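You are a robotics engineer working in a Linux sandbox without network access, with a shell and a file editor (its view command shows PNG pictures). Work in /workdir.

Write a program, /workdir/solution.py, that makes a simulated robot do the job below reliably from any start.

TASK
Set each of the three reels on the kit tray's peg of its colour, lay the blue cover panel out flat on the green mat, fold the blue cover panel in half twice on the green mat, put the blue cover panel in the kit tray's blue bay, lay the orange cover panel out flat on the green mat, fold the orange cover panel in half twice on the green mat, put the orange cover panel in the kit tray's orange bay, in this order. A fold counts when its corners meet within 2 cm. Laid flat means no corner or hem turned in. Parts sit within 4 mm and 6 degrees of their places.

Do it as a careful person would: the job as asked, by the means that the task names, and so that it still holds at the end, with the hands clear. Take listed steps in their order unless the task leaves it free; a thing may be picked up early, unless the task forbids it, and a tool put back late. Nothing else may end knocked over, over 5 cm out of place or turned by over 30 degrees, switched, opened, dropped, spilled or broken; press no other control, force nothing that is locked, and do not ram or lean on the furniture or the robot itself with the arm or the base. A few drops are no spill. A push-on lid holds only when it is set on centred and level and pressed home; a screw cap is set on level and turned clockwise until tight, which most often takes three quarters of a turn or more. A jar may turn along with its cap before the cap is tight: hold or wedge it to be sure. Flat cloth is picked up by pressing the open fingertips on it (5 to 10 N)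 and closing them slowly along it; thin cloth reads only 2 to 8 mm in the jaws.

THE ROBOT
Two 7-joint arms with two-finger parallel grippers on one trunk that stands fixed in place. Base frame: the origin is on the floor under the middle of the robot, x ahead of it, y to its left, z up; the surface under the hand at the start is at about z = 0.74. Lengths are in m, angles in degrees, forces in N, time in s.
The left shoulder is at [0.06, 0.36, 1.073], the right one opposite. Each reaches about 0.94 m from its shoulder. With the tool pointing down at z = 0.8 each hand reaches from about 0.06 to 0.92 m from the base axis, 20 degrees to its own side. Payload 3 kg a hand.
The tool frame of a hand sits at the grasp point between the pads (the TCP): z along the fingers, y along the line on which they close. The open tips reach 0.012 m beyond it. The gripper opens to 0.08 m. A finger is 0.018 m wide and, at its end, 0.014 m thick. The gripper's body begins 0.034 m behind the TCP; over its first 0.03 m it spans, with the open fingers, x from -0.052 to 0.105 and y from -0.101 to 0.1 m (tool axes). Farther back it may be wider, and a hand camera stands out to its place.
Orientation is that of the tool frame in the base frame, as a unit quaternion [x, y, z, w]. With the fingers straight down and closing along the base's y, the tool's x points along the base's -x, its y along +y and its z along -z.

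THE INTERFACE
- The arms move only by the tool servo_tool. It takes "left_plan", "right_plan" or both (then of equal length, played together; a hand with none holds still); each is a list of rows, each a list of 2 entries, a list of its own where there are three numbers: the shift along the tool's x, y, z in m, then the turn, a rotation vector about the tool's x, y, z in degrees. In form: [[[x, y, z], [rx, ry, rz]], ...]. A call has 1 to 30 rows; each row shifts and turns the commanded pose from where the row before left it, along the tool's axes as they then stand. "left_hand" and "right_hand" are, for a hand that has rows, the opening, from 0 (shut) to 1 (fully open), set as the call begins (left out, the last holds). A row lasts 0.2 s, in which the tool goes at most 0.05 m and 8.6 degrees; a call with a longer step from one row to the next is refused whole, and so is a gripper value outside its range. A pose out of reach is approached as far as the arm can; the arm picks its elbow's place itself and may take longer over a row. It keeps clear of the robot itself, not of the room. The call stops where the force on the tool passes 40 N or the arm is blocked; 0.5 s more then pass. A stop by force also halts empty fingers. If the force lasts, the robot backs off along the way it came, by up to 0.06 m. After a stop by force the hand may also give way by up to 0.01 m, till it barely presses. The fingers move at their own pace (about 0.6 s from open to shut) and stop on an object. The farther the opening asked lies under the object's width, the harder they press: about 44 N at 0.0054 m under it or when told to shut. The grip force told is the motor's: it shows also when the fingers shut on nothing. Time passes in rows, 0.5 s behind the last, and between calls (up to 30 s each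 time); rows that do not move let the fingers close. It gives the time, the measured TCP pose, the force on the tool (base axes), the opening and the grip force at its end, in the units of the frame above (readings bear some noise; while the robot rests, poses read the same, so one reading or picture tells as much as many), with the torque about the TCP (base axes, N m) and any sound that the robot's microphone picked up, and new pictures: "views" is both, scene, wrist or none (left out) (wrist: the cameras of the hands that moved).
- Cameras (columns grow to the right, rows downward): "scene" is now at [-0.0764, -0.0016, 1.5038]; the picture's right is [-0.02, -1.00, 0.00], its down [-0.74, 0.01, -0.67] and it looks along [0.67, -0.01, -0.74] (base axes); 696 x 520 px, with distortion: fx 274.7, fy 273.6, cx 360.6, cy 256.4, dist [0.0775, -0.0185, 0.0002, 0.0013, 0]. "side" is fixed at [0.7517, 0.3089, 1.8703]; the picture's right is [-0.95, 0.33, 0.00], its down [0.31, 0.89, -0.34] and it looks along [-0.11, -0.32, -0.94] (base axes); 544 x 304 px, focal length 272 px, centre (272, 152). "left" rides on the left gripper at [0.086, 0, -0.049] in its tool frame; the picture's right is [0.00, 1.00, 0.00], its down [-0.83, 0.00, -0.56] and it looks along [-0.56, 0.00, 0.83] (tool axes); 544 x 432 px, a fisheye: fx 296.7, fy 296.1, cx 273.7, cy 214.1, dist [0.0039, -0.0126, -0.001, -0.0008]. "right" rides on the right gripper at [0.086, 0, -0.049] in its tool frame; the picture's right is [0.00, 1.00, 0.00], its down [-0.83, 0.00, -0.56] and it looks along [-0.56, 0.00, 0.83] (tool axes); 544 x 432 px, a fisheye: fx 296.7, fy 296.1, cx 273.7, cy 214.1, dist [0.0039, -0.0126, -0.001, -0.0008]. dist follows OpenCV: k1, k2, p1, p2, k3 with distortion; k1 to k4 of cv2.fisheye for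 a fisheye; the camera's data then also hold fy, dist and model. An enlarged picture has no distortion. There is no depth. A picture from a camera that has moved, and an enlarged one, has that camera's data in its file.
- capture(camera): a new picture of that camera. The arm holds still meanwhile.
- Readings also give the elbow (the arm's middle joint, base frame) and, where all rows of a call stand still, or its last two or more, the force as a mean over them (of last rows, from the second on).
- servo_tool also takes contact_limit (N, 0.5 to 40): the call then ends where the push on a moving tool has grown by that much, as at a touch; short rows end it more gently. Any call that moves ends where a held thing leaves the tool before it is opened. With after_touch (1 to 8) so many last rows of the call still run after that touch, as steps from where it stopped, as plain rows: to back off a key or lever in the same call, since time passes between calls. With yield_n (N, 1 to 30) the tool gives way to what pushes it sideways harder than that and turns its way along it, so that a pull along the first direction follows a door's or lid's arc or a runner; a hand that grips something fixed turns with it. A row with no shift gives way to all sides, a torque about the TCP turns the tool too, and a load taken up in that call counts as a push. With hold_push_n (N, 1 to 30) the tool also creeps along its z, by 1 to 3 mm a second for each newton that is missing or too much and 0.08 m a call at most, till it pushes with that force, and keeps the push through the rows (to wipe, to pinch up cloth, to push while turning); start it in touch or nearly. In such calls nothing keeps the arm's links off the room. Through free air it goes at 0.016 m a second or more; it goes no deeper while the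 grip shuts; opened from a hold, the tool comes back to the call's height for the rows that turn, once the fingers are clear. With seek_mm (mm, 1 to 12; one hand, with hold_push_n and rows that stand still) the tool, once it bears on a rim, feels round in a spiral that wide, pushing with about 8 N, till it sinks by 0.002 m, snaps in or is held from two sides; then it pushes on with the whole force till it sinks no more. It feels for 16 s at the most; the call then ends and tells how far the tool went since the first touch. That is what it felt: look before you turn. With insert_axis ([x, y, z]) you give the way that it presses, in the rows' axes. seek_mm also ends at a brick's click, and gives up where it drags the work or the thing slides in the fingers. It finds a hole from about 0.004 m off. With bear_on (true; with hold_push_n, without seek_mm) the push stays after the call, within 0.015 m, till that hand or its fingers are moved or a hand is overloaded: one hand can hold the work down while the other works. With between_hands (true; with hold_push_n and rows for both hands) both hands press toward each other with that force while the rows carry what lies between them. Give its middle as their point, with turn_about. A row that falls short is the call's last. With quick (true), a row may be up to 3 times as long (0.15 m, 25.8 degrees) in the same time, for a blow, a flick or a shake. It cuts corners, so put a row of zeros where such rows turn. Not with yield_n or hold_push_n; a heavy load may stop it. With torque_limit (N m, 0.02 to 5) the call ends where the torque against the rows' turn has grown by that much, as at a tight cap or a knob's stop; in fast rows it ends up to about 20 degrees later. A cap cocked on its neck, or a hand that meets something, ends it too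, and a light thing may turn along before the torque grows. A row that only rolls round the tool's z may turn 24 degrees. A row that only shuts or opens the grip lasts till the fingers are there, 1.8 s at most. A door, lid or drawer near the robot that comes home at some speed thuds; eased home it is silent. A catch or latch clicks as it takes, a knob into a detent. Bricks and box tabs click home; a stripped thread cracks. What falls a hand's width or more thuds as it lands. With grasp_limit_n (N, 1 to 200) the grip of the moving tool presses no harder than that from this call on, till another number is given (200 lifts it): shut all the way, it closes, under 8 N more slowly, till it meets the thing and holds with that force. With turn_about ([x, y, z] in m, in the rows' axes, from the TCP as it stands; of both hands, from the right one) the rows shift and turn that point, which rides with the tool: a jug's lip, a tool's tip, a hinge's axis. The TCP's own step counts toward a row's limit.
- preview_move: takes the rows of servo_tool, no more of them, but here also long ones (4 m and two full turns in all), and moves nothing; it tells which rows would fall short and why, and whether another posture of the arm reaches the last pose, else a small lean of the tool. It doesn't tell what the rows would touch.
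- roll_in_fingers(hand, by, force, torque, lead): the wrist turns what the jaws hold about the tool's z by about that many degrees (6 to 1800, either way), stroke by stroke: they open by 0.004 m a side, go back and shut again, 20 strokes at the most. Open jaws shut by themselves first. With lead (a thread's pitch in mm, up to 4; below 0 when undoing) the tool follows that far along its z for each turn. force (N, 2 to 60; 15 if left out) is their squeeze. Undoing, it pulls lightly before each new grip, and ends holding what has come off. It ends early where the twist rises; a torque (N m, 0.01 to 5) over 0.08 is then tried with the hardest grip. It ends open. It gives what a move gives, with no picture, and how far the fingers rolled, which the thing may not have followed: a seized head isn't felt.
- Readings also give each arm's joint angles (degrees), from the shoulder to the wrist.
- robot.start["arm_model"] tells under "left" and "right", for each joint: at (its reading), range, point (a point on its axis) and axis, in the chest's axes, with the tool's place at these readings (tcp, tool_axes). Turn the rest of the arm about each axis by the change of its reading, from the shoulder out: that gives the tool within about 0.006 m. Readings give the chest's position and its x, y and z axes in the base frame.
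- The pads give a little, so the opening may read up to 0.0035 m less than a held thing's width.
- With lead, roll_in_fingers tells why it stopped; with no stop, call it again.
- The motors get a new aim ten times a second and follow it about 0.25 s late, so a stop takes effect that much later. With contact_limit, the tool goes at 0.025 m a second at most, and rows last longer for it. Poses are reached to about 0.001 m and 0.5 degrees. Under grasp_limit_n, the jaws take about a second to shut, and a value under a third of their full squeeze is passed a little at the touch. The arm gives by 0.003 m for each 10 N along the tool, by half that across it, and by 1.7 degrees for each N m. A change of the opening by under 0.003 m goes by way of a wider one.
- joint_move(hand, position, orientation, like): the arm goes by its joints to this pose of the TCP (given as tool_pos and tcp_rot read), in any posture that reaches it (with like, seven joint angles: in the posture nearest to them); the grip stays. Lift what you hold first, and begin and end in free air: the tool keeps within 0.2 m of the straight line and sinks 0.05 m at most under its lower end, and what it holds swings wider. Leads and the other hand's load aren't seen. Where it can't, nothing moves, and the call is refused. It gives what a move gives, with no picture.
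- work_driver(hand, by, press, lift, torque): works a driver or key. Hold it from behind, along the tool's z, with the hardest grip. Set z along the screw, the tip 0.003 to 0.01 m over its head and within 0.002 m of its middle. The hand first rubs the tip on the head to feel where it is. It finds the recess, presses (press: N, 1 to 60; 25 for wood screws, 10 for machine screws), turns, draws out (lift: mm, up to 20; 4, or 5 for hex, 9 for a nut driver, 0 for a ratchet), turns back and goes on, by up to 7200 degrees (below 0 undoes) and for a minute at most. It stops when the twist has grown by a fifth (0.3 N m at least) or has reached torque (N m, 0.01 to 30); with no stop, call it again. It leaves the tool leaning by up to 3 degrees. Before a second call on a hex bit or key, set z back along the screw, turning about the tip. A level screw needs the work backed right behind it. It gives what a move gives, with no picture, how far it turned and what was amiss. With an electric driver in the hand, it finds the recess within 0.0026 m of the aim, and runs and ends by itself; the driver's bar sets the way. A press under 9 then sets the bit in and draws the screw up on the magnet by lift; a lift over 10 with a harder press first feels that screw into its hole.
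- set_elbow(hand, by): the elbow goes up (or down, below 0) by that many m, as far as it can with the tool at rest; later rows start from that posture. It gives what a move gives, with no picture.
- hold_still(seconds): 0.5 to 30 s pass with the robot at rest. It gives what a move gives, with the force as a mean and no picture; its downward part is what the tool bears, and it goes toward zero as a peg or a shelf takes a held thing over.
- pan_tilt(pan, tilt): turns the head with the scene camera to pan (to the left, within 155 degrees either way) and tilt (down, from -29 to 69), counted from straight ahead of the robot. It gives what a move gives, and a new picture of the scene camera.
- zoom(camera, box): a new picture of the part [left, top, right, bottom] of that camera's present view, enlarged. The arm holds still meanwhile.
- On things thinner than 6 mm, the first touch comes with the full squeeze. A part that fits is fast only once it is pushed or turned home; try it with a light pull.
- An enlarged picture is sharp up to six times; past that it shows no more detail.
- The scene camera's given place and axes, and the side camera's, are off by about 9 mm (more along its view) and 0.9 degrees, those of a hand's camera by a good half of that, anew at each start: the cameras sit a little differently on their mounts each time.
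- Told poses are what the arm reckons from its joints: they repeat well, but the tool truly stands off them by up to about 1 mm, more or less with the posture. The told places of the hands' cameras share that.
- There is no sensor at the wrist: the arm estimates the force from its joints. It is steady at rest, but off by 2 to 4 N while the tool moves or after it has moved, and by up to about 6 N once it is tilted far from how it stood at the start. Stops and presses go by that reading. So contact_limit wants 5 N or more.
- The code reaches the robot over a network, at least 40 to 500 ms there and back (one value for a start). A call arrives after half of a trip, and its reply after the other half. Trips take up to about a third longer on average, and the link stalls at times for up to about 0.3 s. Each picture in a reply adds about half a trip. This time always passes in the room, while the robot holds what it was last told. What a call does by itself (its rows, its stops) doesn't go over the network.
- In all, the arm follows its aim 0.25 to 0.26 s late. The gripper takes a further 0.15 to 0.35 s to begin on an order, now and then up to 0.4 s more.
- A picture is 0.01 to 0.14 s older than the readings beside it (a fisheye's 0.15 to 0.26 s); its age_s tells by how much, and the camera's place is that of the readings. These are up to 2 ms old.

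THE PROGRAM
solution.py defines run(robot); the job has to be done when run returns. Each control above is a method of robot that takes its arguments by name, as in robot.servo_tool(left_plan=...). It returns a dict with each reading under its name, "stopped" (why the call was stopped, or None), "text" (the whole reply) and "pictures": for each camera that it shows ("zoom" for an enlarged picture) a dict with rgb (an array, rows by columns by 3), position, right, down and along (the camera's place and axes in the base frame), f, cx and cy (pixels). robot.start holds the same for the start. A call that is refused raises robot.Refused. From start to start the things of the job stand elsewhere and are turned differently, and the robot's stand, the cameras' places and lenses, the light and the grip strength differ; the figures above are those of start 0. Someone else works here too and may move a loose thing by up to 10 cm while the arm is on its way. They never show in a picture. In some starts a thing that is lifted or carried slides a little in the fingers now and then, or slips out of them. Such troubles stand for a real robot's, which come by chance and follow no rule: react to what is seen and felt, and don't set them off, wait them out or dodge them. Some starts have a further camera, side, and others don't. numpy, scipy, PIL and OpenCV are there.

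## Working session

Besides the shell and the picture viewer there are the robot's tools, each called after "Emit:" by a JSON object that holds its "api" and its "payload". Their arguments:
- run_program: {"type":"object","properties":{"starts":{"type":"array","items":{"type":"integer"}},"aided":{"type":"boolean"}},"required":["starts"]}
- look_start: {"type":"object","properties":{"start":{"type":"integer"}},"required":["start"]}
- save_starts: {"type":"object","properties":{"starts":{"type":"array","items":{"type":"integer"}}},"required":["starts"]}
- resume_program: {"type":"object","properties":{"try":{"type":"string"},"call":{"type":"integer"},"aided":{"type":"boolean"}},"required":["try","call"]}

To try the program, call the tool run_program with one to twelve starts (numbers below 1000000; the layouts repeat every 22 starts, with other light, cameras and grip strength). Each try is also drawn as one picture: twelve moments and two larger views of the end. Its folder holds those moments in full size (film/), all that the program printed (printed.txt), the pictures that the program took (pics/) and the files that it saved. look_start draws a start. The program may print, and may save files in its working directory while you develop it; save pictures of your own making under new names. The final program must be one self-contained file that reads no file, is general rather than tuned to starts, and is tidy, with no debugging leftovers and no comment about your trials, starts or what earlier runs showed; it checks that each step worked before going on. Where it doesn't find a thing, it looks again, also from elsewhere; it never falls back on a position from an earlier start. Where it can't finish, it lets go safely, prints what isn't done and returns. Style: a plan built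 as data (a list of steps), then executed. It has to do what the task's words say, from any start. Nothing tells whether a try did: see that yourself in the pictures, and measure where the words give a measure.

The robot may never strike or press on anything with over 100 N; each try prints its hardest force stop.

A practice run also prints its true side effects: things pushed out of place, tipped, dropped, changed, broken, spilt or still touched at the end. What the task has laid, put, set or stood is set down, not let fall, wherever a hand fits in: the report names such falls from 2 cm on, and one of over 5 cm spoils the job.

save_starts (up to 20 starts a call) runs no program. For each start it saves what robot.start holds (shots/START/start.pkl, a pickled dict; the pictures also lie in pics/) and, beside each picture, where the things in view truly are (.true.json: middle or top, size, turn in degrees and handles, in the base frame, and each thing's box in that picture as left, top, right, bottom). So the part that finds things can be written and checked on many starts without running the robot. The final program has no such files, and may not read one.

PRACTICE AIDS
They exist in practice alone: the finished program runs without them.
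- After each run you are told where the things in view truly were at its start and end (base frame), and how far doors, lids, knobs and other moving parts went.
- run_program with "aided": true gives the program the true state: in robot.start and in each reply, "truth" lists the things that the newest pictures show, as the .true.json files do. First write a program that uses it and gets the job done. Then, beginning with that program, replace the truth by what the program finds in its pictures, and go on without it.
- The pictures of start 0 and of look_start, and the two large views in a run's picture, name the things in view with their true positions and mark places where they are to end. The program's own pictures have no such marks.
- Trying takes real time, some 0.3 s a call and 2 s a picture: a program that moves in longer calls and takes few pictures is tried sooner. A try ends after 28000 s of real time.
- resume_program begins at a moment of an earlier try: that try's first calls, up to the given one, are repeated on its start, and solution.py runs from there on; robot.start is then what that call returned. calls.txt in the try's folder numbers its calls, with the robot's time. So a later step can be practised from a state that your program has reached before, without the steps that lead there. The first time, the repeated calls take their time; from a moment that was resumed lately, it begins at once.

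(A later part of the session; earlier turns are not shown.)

```bash
cd /workdir && wc -l src/* dev/hook.py
```

```text
  210 src/a_base.py
  165 src/b_eyes.py
  143 src/c_find.py
   81 src/d_bench.py
  111 src/e_reels.py
   83 src/f_tray.py
  210 src/g_cloth.py
   35 src/z_plan.py
   57 dev/hook.py
 1095 total
```

```bash
cd /workdir && cat src/a_base.py src/b_eyes.py
```

```text
"""Kit job: three reels onto their pegs, two cover panels folded twice and put into their bays."""
import itertools
import math

import cv2
import numpy as np
from scipy.optimize import least_squares
from scipy.spatial.transform import Rotation

# Sizes of the furniture, the parts and the robot (m).
TABLE_Z, MAT_Z = 0.740, 0.742
MAT_HALF = np.array([0.160, 0.195])
MAT_LINES = np.linspace(-0.148, 0.148, 7), np.linspace(-0.183, 0.183, 8)
TABLE_FROM_MAT = np.array([[-0.19, -0.60], [0.51, 0.58]])
PANEL = np.array([0.28, 0.34])
LAYER = 0.0009
TRAY_HALF = np.array([0.118, 0.206])
BAY_Z, STRIP_Z, PEG_Z = 0.744, 0.766, 0.810
BAY_AT = {'blue': -0.1155, 'orange': 0.1155}
BAY_MARK_HALF = np.array([0.088, 0.0665])
PEG_AT = {'blue': -0.0785, 'black': 0.0, 'orange': 0.0785}
REELS = {'orange': (0.018, 0.050), 'blue': (0.018, 0.050), 'black': (0.025, 0.034)}  # radius, height
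HANDS = ('left', 'right')
SIDE = {'left': 1, 'right': -1}
SHOULDER = {hand: np.array([0.06, 0.36 * SIDE[hand]]) for hand in HANDS}
REACH = 0.77  # from the shoulder, with the tool upright near the table
TIP = 0.0124  # height of the TCP when the fingertips touch a surface
GIVE = 0.0003  # how far the arm gives along the tool for each newton
CAMERA = np.array([0.086, 0, -0.049])
HAND_BOXES = np.array([[[-0.010, -0.060, -0.3], [0.010, 0.060, 0.012]], [[-0.052, -0.101, -0.3], [0.105, 0.101, -0.034]]])
DOWN = Rotation.from_quat([0, 1, 0, 0])
REST = [[0, 0, 0], [0, 0, 0]]
SQUARE = np.array([[-1, -1], [1, -1], [1, 1], [-1, 1]])  # near right, far right, far left, near left
INSET, AIM, ALONG, DEPTH, SLANT, BIAS = 0.028, (0.002, 0.003), 0.085, 0.046, 30, np.array([0.002, 0.006])


class Trouble(Exception):
    """A step did not go as it should."""


def length(v):
    return float(np.linalg.norm(v))


def unit(v):
    return np.asarray(v, float) / length(v)


def heading(v):
    return math.degrees(math.atan2(v[1], v[0]))


def towards(degrees):
    return np.array([math.cos(math.radians(degrees)), math.sin(math.radians(degrees))])


def turned(points, degrees):
    return np.asarray(points, float) @ np.array([towards(degrees), towards(degrees + 90)])


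def wrap(degrees, middle=0.0, period=360.0):
    return (degrees - middle + period / 2) % period - period / 2 + middle


def ring(radius, count=12):
    return radius * np.array([towards(360 * i / count) for i in range(count)])


def at_height(xy, z):
    xy = np.asarray(xy, float)
    return np.concatenate([xy, np.broadcast_to(z, xy.shape[:-1])[..., None]], -1)


def pose(xy, z, yaw=0.0, pitch=0.0, roll=0.0):
    """Tool pointing down. At yaw 0 the camera is on the robot's side and the jaws close along y;
    a positive pitch swings the fingers to the camera's side."""
    return np.array([xy[0], xy[1], z, yaw, pitch, roll], float)


def raised(q, dz, shift=(0, 0)):
    return q + [*shift, dz, 0, 0, 0]


def attitude(q):
    return Rotation.from_euler('z', q[3], degrees=True) * DOWN * Rotation.from_euler('YX', q[4:], degrees=True)


def reach(hand, xy):
    return length(np.asarray(xy)[:2] - SHOULDER[hand])


def easy_yaw(hand, xy):
    """The yaw in the middle of the wrist's range, which spans 164 degrees to either side."""
    return heading(np.asarray(xy)[:2] - SHOULDER[hand]) - 45 * SIDE[hand]


def twist(hand, q):
    return abs(wrap(q[3] - easy_yaw(hand, q)))


def clearance(q, points):
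    """How far the open hand stays from these points on its way down to a pose."""
    local = attitude(q).inv().apply(points - q[:3])
    return min(np.maximum(low - local, local - high).max(1).min() for low, high in HAND_BOXES)


class Arms:
    """Moves the two hands through poses given in the base frame."""

    def __init__(self, robot):
        self.robot = robot
        self.state = dict(robot.start)
        self.middle = 0.0

    def call(self, control, **arguments):
        try:
            reply = getattr(self.robot, control)(**arguments)
        except self.robot.Refused as refusal:
            raise Trouble(f'{control} was refused: {refusal}') from refusal
        self.state.update(reply)
        return reply

    def at(self, hand):
        place, turn = self.state[hand + '_tool_pos'], Rotation.from_quat(self.state[hand + '_tcp_rot'])
        yaw = wrap(heading(turn.as_matrix()[:2, 1]) - 90, easy_yaw(hand, place))
        tilt = (attitude(pose(place, 0, yaw)).inv() * turn).as_euler('YXZ', degrees=True)
        return np.array([*place, yaw, *tilt[:2]])

    def width(self, hand):
        return self.state[hand + '_gripper_width']

    def push(self, hand):
        return self.state[hand + '_ft_force'][2]

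    def play(self, ways, rest=0, jaws=None, **options):
        """One row from each pose of a hand's way to the next. Tells why it stopped, if it did."""
        rows = {}
        for hand, way in ways.items():
            rows[hand] = []
            for a, b in zip(way[:-1], way[1:]):
                back = attitude(a).inv()
                rows[hand].append([back.apply(b[:3] - a[:3]).tolist(),
                                   (back * attitude(b)).as_rotvec(degrees=True).tolist()])
            rows[hand] += [REST] * rest
            if jaws is not None:
                options[hand + '_hand'] = float(np.clip(jaws / 0.08, 0, 1))
        for first in range(0, max(map(len, rows.values())), 30):
            reply = self.call('servo_tool', **{hand + '_plan': r[first:first + 30] for hand, r in rows.items()}, **options)
            if reply['stopped']:
                return reply['stopped']
        return None

    def glide(self, goals, step=0.045, turn=8.0, **options):
        """Goes through each hand's list of poses in straight lines, the hands in step."""
        ways = {hand: [self.at(hand)] for hand in goals}
        for leg in zip(*goals.values()):
            leg = [pose(q, q[2], wrap(q[3], easy_yaw(hand, q)), *q[4:]) for hand, q in zip(goals, leg)]
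            shifts = [goal - way[-1] for goal, way in zip(leg, ways.values())]
            count = max(max(length(d[:3]) / step, length(d[3:]) / turn) for d in shifts)
            for goal, way in zip(leg, ways.values()):
                way.extend(np.linspace(way[-1], goal, max(1, math.ceil(count - 1e-6)) + 1)[1:])
        return self.play(ways, **options)

    def move(self, goals, **options):
        """A glide that has to arrive."""
        stopped = self.glide(goals, **options)
        if stopped:
            raise Trouble('a move was ' + stopped)
        for hand, way in goals.items():
            if length(self.at(hand)[:3] - way[-1][:3]) > 0.012:
                raise Trouble(f'the {hand} hand fell short of {np.round(way[-1], 3)}')

    def go(self, hand, *way, **options):
        self.move({hand: way}, **options)

    def feel(self, hand, goal):
        """Down to a pose, slowly. Tells whether something firm stopped the hand before it."""
        for _ in range(4):
            before = self.at(hand)[2]
            if not self.glide({hand: [goal]}, contact_limit=6) or self.at(hand)[2] < goal[2] + 0.002:
                return False
            if self.push(hand) > 5 or before - self.at(hand)[2] < 0.002:
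                break
        return True

    def wait(self, hands, rows=1, **options):
        return self.play({hand: [] for hand in hands}, rest=rows, **options)

    def lift(self, hands, z, **options):
        """Straight up to that height, unless the hand is higher already."""
        goals = {hand: [raised(self.at(hand), z - self.at(hand)[2])] for hand in hands if self.at(hand)[2] < z - 0.005}
        if goals:
            self.glide(goals, **options)

    def travel(self, goals, **options):
        """Empty hands, briskly, above everything on the table."""
        self.lift(goals, 0.86)
        self.move({hand: [q, q] for hand, q in goals.items()}, step=0.08, turn=16.0, quick=True, **options)

    def park(self, hands=HANDS):
        """Clear of the table and of the head camera's view of it."""
        goals = {hand: pose((0.53, self.middle + 0.32 * SIDE[hand]), 1.17, -70 * SIDE[hand]) for hand in hands}
        goals = {hand: q for hand, q in goals.items() if length(self.at(hand)[:3] - q[:3]) > 0.05}
        if goals:
            self.travel(goals, jaws=0.08)

    def alone(self, hand, q, **options):
        """One hand travels to its work once the other is out of the way."""
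        self.park([other for other in HANDS if other != hand])
        self.travel({hand: q}, **options)


class View:
    """A picture and the geometry of its camera, whose mounting error (shift, turn) is taken out."""

    def __init__(self, picture, error):
        self.picture = picture
        self.told = np.array([picture['right'], picture['down'], picture['along']], float)
        self.place = picture['position'] + error[:3] @ self.told
        self.axes = Rotation.from_rotvec(error[3:]).as_matrix() @ self.told

    def pixels(self, points):
        """Column and row of each point; far outside the picture for those that the lens cannot see."""
        p = self.picture
        x, y, z = np.moveaxis((points - self.place) @ self.axes.T, -1, 0)
        aside = np.hypot(x, y) + 1e-12
        angle = np.arctan2(aside, z)
        k = p.get('dist', np.zeros(5))
        if p.get('model') == 'fisheye':
            gain = angle * np.polyval([*k[3::-1], 1], angle ** 2)
        else:
            slope = np.tan(np.minimum(angle, 1.1))
            gain = slope * np.polyval([k[1], k[0], 1], slope ** 2)
        spots = np.stack([p['cx'] + p['f'] * gain * x / aside, p['cy'] + p.get('fy', p['f']) * gain * y / aside], -1)
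        return np.where(angle[..., None] < 1.05, spots, -1e4)

    def colours(self, points):
        spots = self.pixels(points).astype(np.float32)
        return cv2.remap(self.picture['rgb'], spots[..., 0], spots[..., 1], cv2.INTER_LINEAR).astype(np.float32)

    def onto(self, points, z):
        """Where the lines of sight through these points meet the level z."""
        rays = np.asarray(points) - self.place
        return self.place[:2] + rays[..., :2] * (z - self.place[2]) / rays[..., 2:]


class Chart:
    """A level rectangle of the room as a view shows it, straightened: columns along x, rows along y."""

    def __init__(self, view, low, high, z, grain):
        self.low, self.grain = np.asarray(low, float), grain
        xs, ys = (np.arange(a, b, grain) for a, b in zip(low, high))
        self.xy = np.stack(np.meshgrid(xs, ys), -1)
        self.rgb = view.colours(at_height(self.xy, z))
        self.bright = self.rgb.mean(-1)

    def disc(self, across):
        return cv2.getStructuringElement(cv2.MORPH_ELLIPSE, (2 * round(across / self.grain / 2) + 1,) * 2)

    def mask(self, colour):
        return tinted(self.rgb, colour).astype(np.uint8)

    def opened(self, mask, across):
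        """Without whatever is narrower than that."""
        return cv2.morphologyEx(mask, cv2.MORPH_OPEN, self.disc(across))

    def closed(self, mask, across):
        return cv2.morphologyEx(mask, cv2.MORPH_CLOSE, self.disc(across))

    def outlines(self, mask):
        """The rims of the mask's patches, the largest first."""
        rims = cv2.findContours(mask, cv2.RETR_EXTERNAL, cv2.CHAIN_APPROX_NONE)[0]
        return [self.low + self.grain * rim[:, 0] for rim in sorted(rims, key=cv2.contourArea, reverse=True)]


def tinted(rgb, colour):
    """Which pixels have that colour, in any light."""
    total = rgb.sum(-1)
    if colour == 'black':
        return (total > 0) & (rgb.max(-1) < 75) & (np.ptp(rgb, axis=-1) < 18)
    channel, least = {'orange': (0, 0.22), 'green': (1, 0.065), 'blue': (2, 0.13)}[colour]
    return 1.5 * rgb[..., channel] - 0.5 * total > least * (total + 30)


def find_mat(view, low, high):
    """The mat's middle, from its near, far and right edges; a panel may hide the left one."""
    chart = Chart(view, low, high, MAT_Z, 0.002)
    green = chart.xy[chart.opened(chart.closed(chart.mask('green'), 0.004), 0.008) > 0]
    if len(green) < 2000:
        raise Trouble('the green mat is not to be seen')
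    green = green[np.all(np.abs(green - np.median(green, 0)) < 2 * MAT_HALF, 1)]
    return np.array([(green[:, 0].min() + green[:, 0].max()) / 2, green[:, 1].min() + MAT_HALF[1]])


def grid_marks(view, near):
    """Points on the mat's printed lines: where each seems to be, across which axis its line lies, and how far out."""
    middle = find_mat(view, near - MAT_HALF - 0.06, near + MAT_HALF + 0.06)
    chart = Chart(view, middle - MAT_HALF - 0.01, middle + MAT_HALF + 0.01, MAT_Z, 0.001)
    bare = cv2.erode(chart.closed(chart.mask('green'), 0.005), chart.disc(0.010)) > 0
    marks = []
    for axis in (0, 1):
        blur = lambda wide: cv2.GaussianBlur(chart.bright, (0, 0), sigmaX=(wide, 4)[axis], sigmaY=(4, wide)[axis])
        ridge = (blur(1.0) + 5) / (blur(2.5) + 5) - 1
        before, after = np.roll(ridge, 1, 1 - axis), np.roll(ridge, -1, 1 - axis)
        crest = bare & (ridge > 0.003 + 4 * np.median(np.abs(ridge[bare]))) & (ridge > before) & (ridge >= after)
        crest &= np.indices(ridge.shape)[axis] % 8 == 0
        xy = chart.xy[crest]
        xy[:, axis] += chart.grain * (after - before)[crest] / (2 * (2 * ridge - before - after)[crest])
        lines = middle[axis] + MAT_LINES[axis]
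        nearest = np.abs(xy[:, axis, None] - lines).argmin(1)
        marks += [(*p, axis, MAT_LINES[axis][i]) for p, i in zip(xy, nearest) if abs(p[axis] - lines[i]) < 0.014]
    return np.reshape(marks, (-1, 4))


def calibrate(sightings, mat):
    """The mat's middle and each camera's mounting error, from (camera, picture, grid marks) of several views."""
    cameras = sorted({camera for camera, _, _ in sightings})
    spread = np.tile([0.006] * 3 + [0.012] * 3, len(cameras))

    def misfit(guess):
        errors = dict(zip(cameras, guess[2:].reshape(-1, 6)))
        parts = [guess[2:] / spread * 0.5]
        for camera, picture, marks in sightings:
            view = View(picture, errors[camera])
            rays = (at_height(marks[:, :2], MAT_Z) - picture['position']) @ view.told.T @ view.axes
            off = view.onto(view.place + rays, MAT_Z) - guess[:2]
            parts.append((np.where(marks[:, 2], off[:, 1], off[:, 0]) - marks[:, 3]) / 0.001)
        return np.concatenate(parts)

    guess = np.concatenate([mat, np.zeros_like(spread)])
    for loss in ('soft_l1', 'cauchy'):
        fit = least_squares(misfit, guess, loss=loss, f_scale=0.7, x_scale=0.01)
        guess = fit.x
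    if min(len(marks) for _, _, marks in sightings) < 40 or np.median(np.abs(fit.fun)) > 0.8:
        raise Trouble("the cameras do not agree on the mat's grid")
    return guess[:2], dict(zip(cameras, guess[2:].reshape(-1, 6)))


class Eyes:
    """Takes pictures with the head camera and the hand cameras."""

    def __init__(self, arms):
        self.arms = arms
        self.errors = {camera: np.zeros(6) for camera in ('scene', *HANDS)}
        self.wide = arms.state['pictures']['scene']

    def camera(self, name):
        return View(self.arms.call('capture', camera=name)['pictures'][name], self.errors[name])

    def head(self, low, high):
        """An enlarged picture of that rectangle of the table."""
        spots = View(self.wide, self.errors['scene']).pixels(at_height(np.where(SQUARE > 0, high, low), MAT_Z))
        last = np.array(self.wide['rgb'].shape[1::-1]) - 1
        box = np.clip([spots.min(0) - 4, spots.max(0) + 4], 0, last)
        return View(self.arms.call('zoom', camera='scene', box=box.astype(int).ravel().tolist())['pictures']['zoom'],
                    self.errors['scene'])

    def above(self, hand, xy, height, yaw, pitch=25.0):
        """A picture from straight above a place."""
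        q = pose(xy, MAT_Z + height, yaw, pitch)
        q[:3] -= attitude(q).apply(CAMERA)
        self.arms.alone(hand, q, jaws=0.08)
        return self.camera(hand)

    def calibrate(self, rise):
        """Finds the mat and, on its printed grid, how each camera really sits. Gives the mat's middle."""
        self.arms.park()
        mat = find_mat(self.camera('scene'), (0.2, -0.6), (1.0, 0.6))
        views = [('scene', self.head(mat - 0.22, mat + 0.22))]
        for hand, yaw, back in (('left', -90, 0.04), ('right', 180, 0.05), ('right', 0, 0.05)):
            self.arms.alone(hand, pose(mat - back * towards(yaw), 0.95 + rise, yaw), jaws=0.08)
            views.append((hand, self.camera(hand)))
        sightings = [(camera, view.picture, grid_marks(View(view.picture, np.zeros(6)), mat)) for camera, view in views]
        mat, self.errors = calibrate(sightings, mat)
        return mat
```

```bash
cd /workdir && cat src/c_find.py src/d_bench.py src/e_reels.py
```

```text
class Tray:
    """The tray's pose. Its x runs along the pegs, its y from the blue bay to the orange one."""

    def __init__(self, middle, yaw):
        self.middle, self.yaw = np.asarray(middle, float), yaw

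    def place(self, points):
        return self.middle + turned(points, self.yaw)

    def local(self, xy):
        return turned(np.asarray(xy) - self.middle, -self.yaw)

    def peg(self, colour):
        return self.place((PEG_AT[colour], 0))

    def corners(self):
        return self.place(TRAY_HALF * SQUARE)

    def walls(self):
        corners = self.corners()
        return np.concatenate([np.linspace(a, b, 20, endpoint=False) for a, b in zip(corners, np.roll(corners, 1, 0))])

    def apart(self, other):
        return np.linalg.norm(self.corners() - other.corners(), axis=1).max()

    def gap(self, xy):
        """How far outside the tray's walls a point is."""
        return (np.abs(self.local(xy)) - TRAY_HALF).max(-1)


def bay_marks(view, low, high, rise, grain):
    """The thin blue and orange lines that a view shows, as masks of a chart of the bays' floor."""
    chart = Chart(view, low, high, BAY_Z + rise, grain)
    masks = {colour: chart.mask(colour) for colour in BAY_AT}
    return chart, {colour: mask & ~cv2.dilate(chart.opened(mask, 0.016), chart.disc(0.008)) for colour, mask in masks.items()}


def search_tray(view, low, high):
    """A rough pose: where the two coloured frames on the bays' floor match best."""
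    chart, masks = bay_marks(view, low, high, 0, 0.002)
    masks = {colour: cv2.resize(mask.astype(np.float32), None, fx=1 / 3, fy=1 / 3, interpolation=cv2.INTER_AREA)
             for colour, mask in masks.items()}
    best = (-1, None)
    for yaw in range(0, 360, 3):
        match = 0
        for colour, mask in masks.items():
            frame = np.zeros((81, 81), np.float32)
            corners = turned(BAY_MARK_HALF * SQUARE + (0, BAY_AT[colour]), yaw) / 0.006 + 40
            cv2.polylines(frame, [np.int32(np.round(corners))], True, 1)
            match = match + np.sqrt(np.abs(cv2.filter2D(mask, -1, cv2.blur(frame, (2, 2)), borderType=cv2.BORDER_CONSTANT)))
        _, most, _, spot = cv2.minMaxLoc(match)
        if most > best[0]:
            best = most, Tray(chart.low + 0.006 * np.array(spot), yaw)
    return best[1]


def fit_tray(view, near, rise):
    """The exact pose close to a rough one, or None if the frames are not there."""
    chart, masks = bay_marks(view, near.middle - 0.24, near.middle + 0.24, rise, 0.001)
    xy = np.concatenate([chart.xy[mask > 0][::5] for mask in masks.values()])
    bays = np.concatenate([np.tile((0, BAY_AT[colour]), (len(chart.xy[mask > 0][::5]), 1)) for colour, mask in masks.items()])
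    beyond = lambda guess: np.abs(Tray(guess[:2], guess[2]).local(xy) - bays) - BAY_MARK_HALF
    guess = np.array([*near.middle, near.yaw])
    for band in (0.02, 0.008, 0.005):
        close = np.abs(beyond(guess).max(1)) < band
        sides = beyond(guess)[close].argmax(1)
        if min(np.sum(sides == 0), np.sum(sides == 1)) < 120:
            return None
        guess = least_squares(lambda g: beyond(g)[close].max(1), guess, loss='soft_l1', f_scale=0.003, x_scale=[1, 1, 400]).x
    off = np.abs(beyond(guess).max(1))
    return Tray(guess[:2], guess[2]) if np.sum(off < 0.005) > 0.85 * np.sum(off < 0.015) else None


def reel_shows(view, colour, xy, foot):
    """Whether an upright reel's white top and, unless seen from right above, its coloured side are at that place."""
    radius, height = REELS[colour]
    top = view.colours(at_height(xy + ring(0.66 * radius, 24)[None], foot + height))
    white = top.min(-1)
    if white.min() < 0.55 * np.percentile(top.max(-1), 75) or white.min() < 45:
        return False
    sight = view.place - (*xy, foot + height)
    if np.hypot(*sight[:2]) < 0.35 * sight[2]:
        return True
    facing = xy + np.array([0.92 * radius * towards(heading(sight) + a) for a in (-25, 0, 25)])
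    side = view.colours(np.stack([at_height(facing, foot + share * height) for share in (0.3, 0.45, 0.6)]))
    return tinted(side, colour).mean() > 0.65


def find_reel(view, colour, low, high, foot):
    """The middle of an upright reel, by the dark bore in its white top, or None."""
    chart = Chart(view, np.asarray(low) - 0.02, np.asarray(high) + 0.02, foot + REELS[colour][1], 0.001)
    white = cv2.GaussianBlur(chart.rgb.min(-1), (0, 0), 1.5)
    around = np.min([np.roll(white, np.int32(np.round(step)), (0, 1)) for step in ring(11)], 0)
    depth = ((around - white) / (around + 20))[20:-20, 20:-20]
    peaks = np.argwhere((depth > 0.2) & (depth == cv2.dilate(depth, chart.disc(0.02))))
    for row, column in sorted(peaks + 20, key=lambda p: -depth[p[0] - 20, p[1] - 20]):
        patch = np.s_[row - 9:row + 10, column - 9:column + 10]
        dark = np.clip(0.7 * around[row, column] + 0.3 * white[row, column] - white[patch], 0, None) * chart.disc(0.018)
        xy = np.average(chart.xy[patch].reshape(-1, 2), 0, np.minimum(dark, 0.5 * dark.max()).ravel())
        if reel_shows(view, colour, xy, foot):
            return xy
    return None


class Sheet:
    """The outline of a panel, flat or folded, taken as a four-cornered thing turned about as hinted."""

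    def __init__(self, rim, hint=0.0):
        self.rim = rim
        self.area = cv2.contourArea(np.float32(rim))
        yaw = wrap(cv2.minAreaRect(np.float32(rim))[2], hint, 90)
        self.corners = rim[np.argmax(turned(rim, -yaw) @ SQUARE.T, 0)]
        self.middle = self.corners.mean(0)
        self.yaw = heading(self.corners[[1, 2]].sum(0) - self.corners[[0, 3]].sum(0))
        self.size = np.ptp(self.local(rim), axis=0)

    def local(self, xy):
        return turned(np.asarray(xy) - self.middle, -self.yaw)

    def inside(self, xy):
        """How far within the outline a point is."""
        return cv2.pointPolygonTest(np.float32(self.rim), tuple(map(float, xy)), True)

    def edge(self, start, direction):
        """Where a line from a point within leaves the outline."""
        local = turned(self.rim - start, -direction)
        return start + local[np.abs(local[:, 1]) < 0.004, 0].max() * towards(direction)

    def is_flat(self):
        """Spread to its full size, with all four corners out."""
        diagonals = np.linalg.norm(self.corners[:2] - self.corners[2:], axis=1)
        return (self.area > 0.965 * PANEL.prod() and diagonals.sum() > 2 * length(PANEL) - 0.014
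                and self.size.prod() < 1.2 * PANEL.prod())


def find_sheet(view, colour, low, high, hint=0.0, z=MAT_Z + LAYER):
    """The largest patch of that colour, or None if it is too small to be a panel."""
    chart = Chart(view, low, high, z, 0.001)
    mask = chart.closed(chart.mask(colour), 0.004)
    rims = chart.outlines(mask & cv2.dilate(chart.opened(mask, 0.014), chart.disc(0.010)))
    return Sheet(rims[0], hint) if rims and cv2.contourArea(np.float32(rims[0])) > 0.008 else None


class Bench:
    """The robot at the table, and what it knows of the things there."""

    def __init__(self, robot):
        self.arms = Arms(robot)
        self.eyes = Eyes(self.arms)
        self.mat = self.table = self.tray = self.tray_home = None
        self.reels = {}  # colour: where it stands on the table
        self.mounted = set()
        self.picked = {}  # hand: the pose in which it took what it holds
        self.looks = 0

    def find_mat(self):
        if self.looks:
            self.eyes.wide = self.arms.call('pan_tilt', pan=8 * (-1) ** self.looks, tilt=48)['pictures']['scene']
        self.looks += 1
        self.mat = self.eyes.calibrate(rise=0.03 * (self.looks - 1))
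        self.table = self.mat + TABLE_FROM_MAT
        self.arms.middle = self.mat[1]

    def on_mat(self, xy):
        """How far within the mat's edge a point is."""
        return (MAT_HALF - np.abs(np.asarray(xy)[..., :2] - self.mat)).min(-1)

    def floor(self, xy):
        return MAT_Z if self.on_mat(xy) > 0 else TABLE_Z

    def rise(self, tray):
        """By how much the mat lifts the tray."""
        return (MAT_Z - TABLE_Z) * min(1.0, 3 * np.mean(self.on_mat(tray.walls()) > 0))

    def overview(self):
        """Looks over the whole table and finds the tray."""
        self.arms.park()
        view = self.eyes.head(*self.table)
        if not (self.track_tray(view, 0.3) if self.tray else None):
            self.tray = search_tray(view, *self.table)
            if not self.track_tray(view, 0.3):
                raise Trouble('the tray is not to be seen')
        return view

    def track_tray(self, view, within=0.04):
        """Renews the tray's pose: by its two thread reels once they are on, as panels will hide the frames."""
        rise, tray = self.rise(self.tray), None
        if {'blue', 'orange'} <= self.mounted:
            blue, orange = (find_reel(view, colour, self.tray.peg(colour) - within, self.tray.peg(colour) + within, STRIP_Z + rise)
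                            for colour in ('blue', 'orange'))
            if blue is not None and orange is not None and abs(length(orange - blue) - 2 * PEG_AT['orange']) < 0.008:
                tray = Tray((blue + orange) / 2, heading(orange - blue))
        tray = tray or fit_tray(view, self.tray, rise)
        self.tray = tray or self.tray
        return tray is not None

    def obstacles(self, without=None, tray=None):
        """The highest points of what stands on the table, and the room's wall at its right end."""
        tray = tray or self.tray
        points = [at_height(tray.walls(), STRIP_Z + 0.002),
                  at_height(np.linspace(self.table[0], (self.table[1, 0], self.table[0, 1]), 24) - (0, 0.015), 0.9)]
        for colour, (radius, height) in REELS.items():
            points.append(at_height(tray.peg(colour) + ring(radius if colour in self.mounted else 0.004), PEG_Z + 0.008))
            if colour in self.reels and colour != without:
                points.append(at_height(self.reels[colour] + ring(radius), MAT_Z + height))
        return np.concatenate(points)

    def let_go(self, hands, jaws=0.08, z=0.86):
        self.arms.wait(hands, 1, jaws=jaws)
        self.picked = {hand: q for hand, q in self.picked.items() if hand not in hands}
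        self.arms.lift(hands, z)

    def recover(self):
        """After trouble: sets down what is still held where it was taken, and clears the hands."""
        held = {hand: q for hand, q in self.picked.items() if self.arms.width(hand) > 0.0008}
        if held:
            heights = {hand: max(self.arms.at(hand)[2] - q[2], 0.006) for hand, q in held.items()}
            self.arms.glide({hand: [raised(q, heights[hand]), raised(q, 0.012)] for hand, q in held.items()}, step=0.025)
            self.arms.glide({hand: [raised(q, 0.001)] for hand, q in held.items()}, contact_limit=6)
        for hand in HANDS:
            if hand in self.picked or self.arms.at(hand)[2] < 0.85:
                self.let_go([hand], jaws=self.arms.width(hand) + 0.02)


def spot_reels(bench):
    """Looks the table over for the reels that are not on their pegs yet."""
    view = bench.overview()
    bench.reels = {}
    for colour in REELS.keys() - bench.mounted:
        xy = find_reel(view, colour, *bench.table, TABLE_Z + 0.001)
        if xy is not None:
            bench.reels[colour] = xy


def grip_depth(colour):
    return 0.16 * REELS[colour][1]


def take_reel(bench, hand, colour, grip):
    """Hovers, finds the reel anew with the hand's camera and shuts the jaws round its top."""
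    arms, (radius, height) = bench.arms, REELS[colour]
    back = -attitude(grip).apply((0, 0, 1))[:2]
    arms.alone(hand, raised(grip, 0.105, 0.08 * back), jaws=0.08)
    xy = find_reel(bench.eyes.camera(hand), colour, grip[:2] - 0.025, grip[:2] + 0.025, bench.floor(grip))
    if xy is None:
        raise Trouble(f'the {colour} reel is no longer where it was')
    grip = pose(xy, *grip[2:])
    arms.go(hand, raised(grip, 0.032, 0.02 * back))
    if arms.feel(hand, grip):
        raise Trouble(f'the hand met something on its way to the {colour} reel')
    arms.wait([hand], 3, jaws=0, grasp_limit_n=200)
    if abs(arms.width(hand) - 2 * radius) > 0.005:
        raise Trouble(f'the jaws missed the {colour} reel')
    bench.picked[hand] = grip
    return grip


def free_spot(bench, colour, fits, near):
    """The nearest place that is within easy reach, clear of everything else and suits the given test."""
    view = bench.eyes.head(*bench.table)
    chart = Chart(view, *bench.table, MAT_Z, 0.01)
    cloth = cv2.dilate(chart.opened(chart.mask('blue') | chart.mask('orange'), 0.08), chart.disc(0.12))
    things = bench.obstacles(without=colour)[:, :2]
    spots = chart.xy[6:-6:2, 6:-6:2][cloth[6:-6:2, 6:-6:2] == 0]
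    for xy in sorted(spots, key=lambda xy: length(xy - near)):
        if (0.4 < reach('right', xy) < REACH - 0.03 and abs(bench.on_mat(xy)) > 0.035 and bench.tray.gap(xy) > 0
                and np.linalg.norm(things - xy, axis=1).min() > 0.08 and fits(xy)):
            return xy
    raise Trouble('there is no free place on the table')


def fetch_reel(bench, colour):
    """Brings a far reel nearer, with the fingers stretched out toward it."""
    arms, xy, height = bench.arms, bench.reels[colour], REELS[colour][1]
    hand = min(HANDS, key=lambda h: reach(h, xy) + 0.03 * SIDE[h])
    out = heading(xy - SHOULDER[hand])
    pitch = float(np.interp(reach(hand, xy), [REACH, 0.83, 0.87], [10, 25, 38]))
    things = bench.obstacles(without=colour)
    grip = max((pose(xy, bench.floor(xy) + height - 0.011, out + 180 + aside, pitch) for aside in (0, -12, 12, -24, 24)),
               key=lambda q: min(clearance(q, things), 0.012) - (twist(hand, q) > 150))
    spot = free_spot(bench, colour, lambda xy: reach(hand, xy) < 0.8 and clearance(pose(xy, *grip[2:]), things) > 0.02, xy)
    grip = take_reel(bench, hand, colour, grip)
    down = pose(spot, grip[2] + bench.floor(spot) - bench.floor(grip), *grip[3:])
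    direct = all(np.linalg.norm(things[:, :2] - q[:2], axis=1).min() > 0.06 and clearance(raised(q, 0.012), things) > 0.01
                 for q in np.linspace(grip, down, 12))
    over = 0.015 if direct else 0.09
    arms.go(hand, raised(grip, over, -0.015 * towards(out)), raised(down, over), raised(down, 0.012), step=0.03)
    arms.feel(hand, raised(down, -0.001))
    bench.let_go([hand])
    bench.reels[colour] = spot


def mount_reel(bench, colour):
    """Takes an upright reel from above and lowers it over its peg."""
    arms, xy, height = bench.arms, bench.reels[colour], REELS[colour][1]
    below = height - grip_depth(colour)
    yaw = wrap(bench.tray.yaw, easy_yaw('right', bench.tray.middle), 180)
    things = bench.obstacles(without=colour)
    grip = max((pose(xy, bench.floor(xy) + below, easy_yaw('right', xy) + turn) for turn in range(-135, 136, 15)),
               key=lambda q: min(clearance(q, things), 0.02) - 1e-5 * abs(q[3] - yaw))
    grip = take_reel(bench, 'right', colour, grip)
    above = lambda gap: pose(bench.tray.peg(colour), PEG_Z + below + gap, yaw)
    arms.go('right', pose(grip, PEG_Z + below + 0.035, grip[3]), above(0.06), step=0.035)
    if not bench.track_tray(bench.eyes.camera('right')):
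        raise Trouble('the tray is no longer where it was')
    arms.go('right', above(0.018))
    seated = above(STRIP_Z - PEG_Z - 0.004)
    for spiral in (6, 10, None):
        arms.feel('right', pose(arms.at('right'), *seated[2:]))
        if arms.at('right')[2] < seated[2] + 0.024:
            break
        if not spiral:
            arms.go('right', above(0.04))
            raise Trouble(f'the {colour} reel does not go over its peg')
        arms.wait(['right'], 3, hold_push_n=8, seek_mm=spiral)
    bench.let_go(['right'], z=0.90)
    view = bench.eyes.camera('right')
    bench.track_tray(view)
    if not reel_shows(view, colour, bench.tray.peg(colour), STRIP_Z + bench.rise(bench.tray)):
        raise Trouble(f'the {colour} reel does not sit on its peg')
    bench.mounted.add(colour)
    del bench.reels[colour]


def set_reel(bench):
    """Sets the nearest of the loose reels on its peg."""
    spot_reels(bench)
    if not bench.reels:
        raise Trouble('no reel is to be seen on the table')
    colour = min(bench.reels, key=lambda c: reach('right', bench.reels[c]))
    if reach('right', bench.reels[colour]) > REACH:
        fetch_reel(bench, colour)
    mount_reel(bench, colour)
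```

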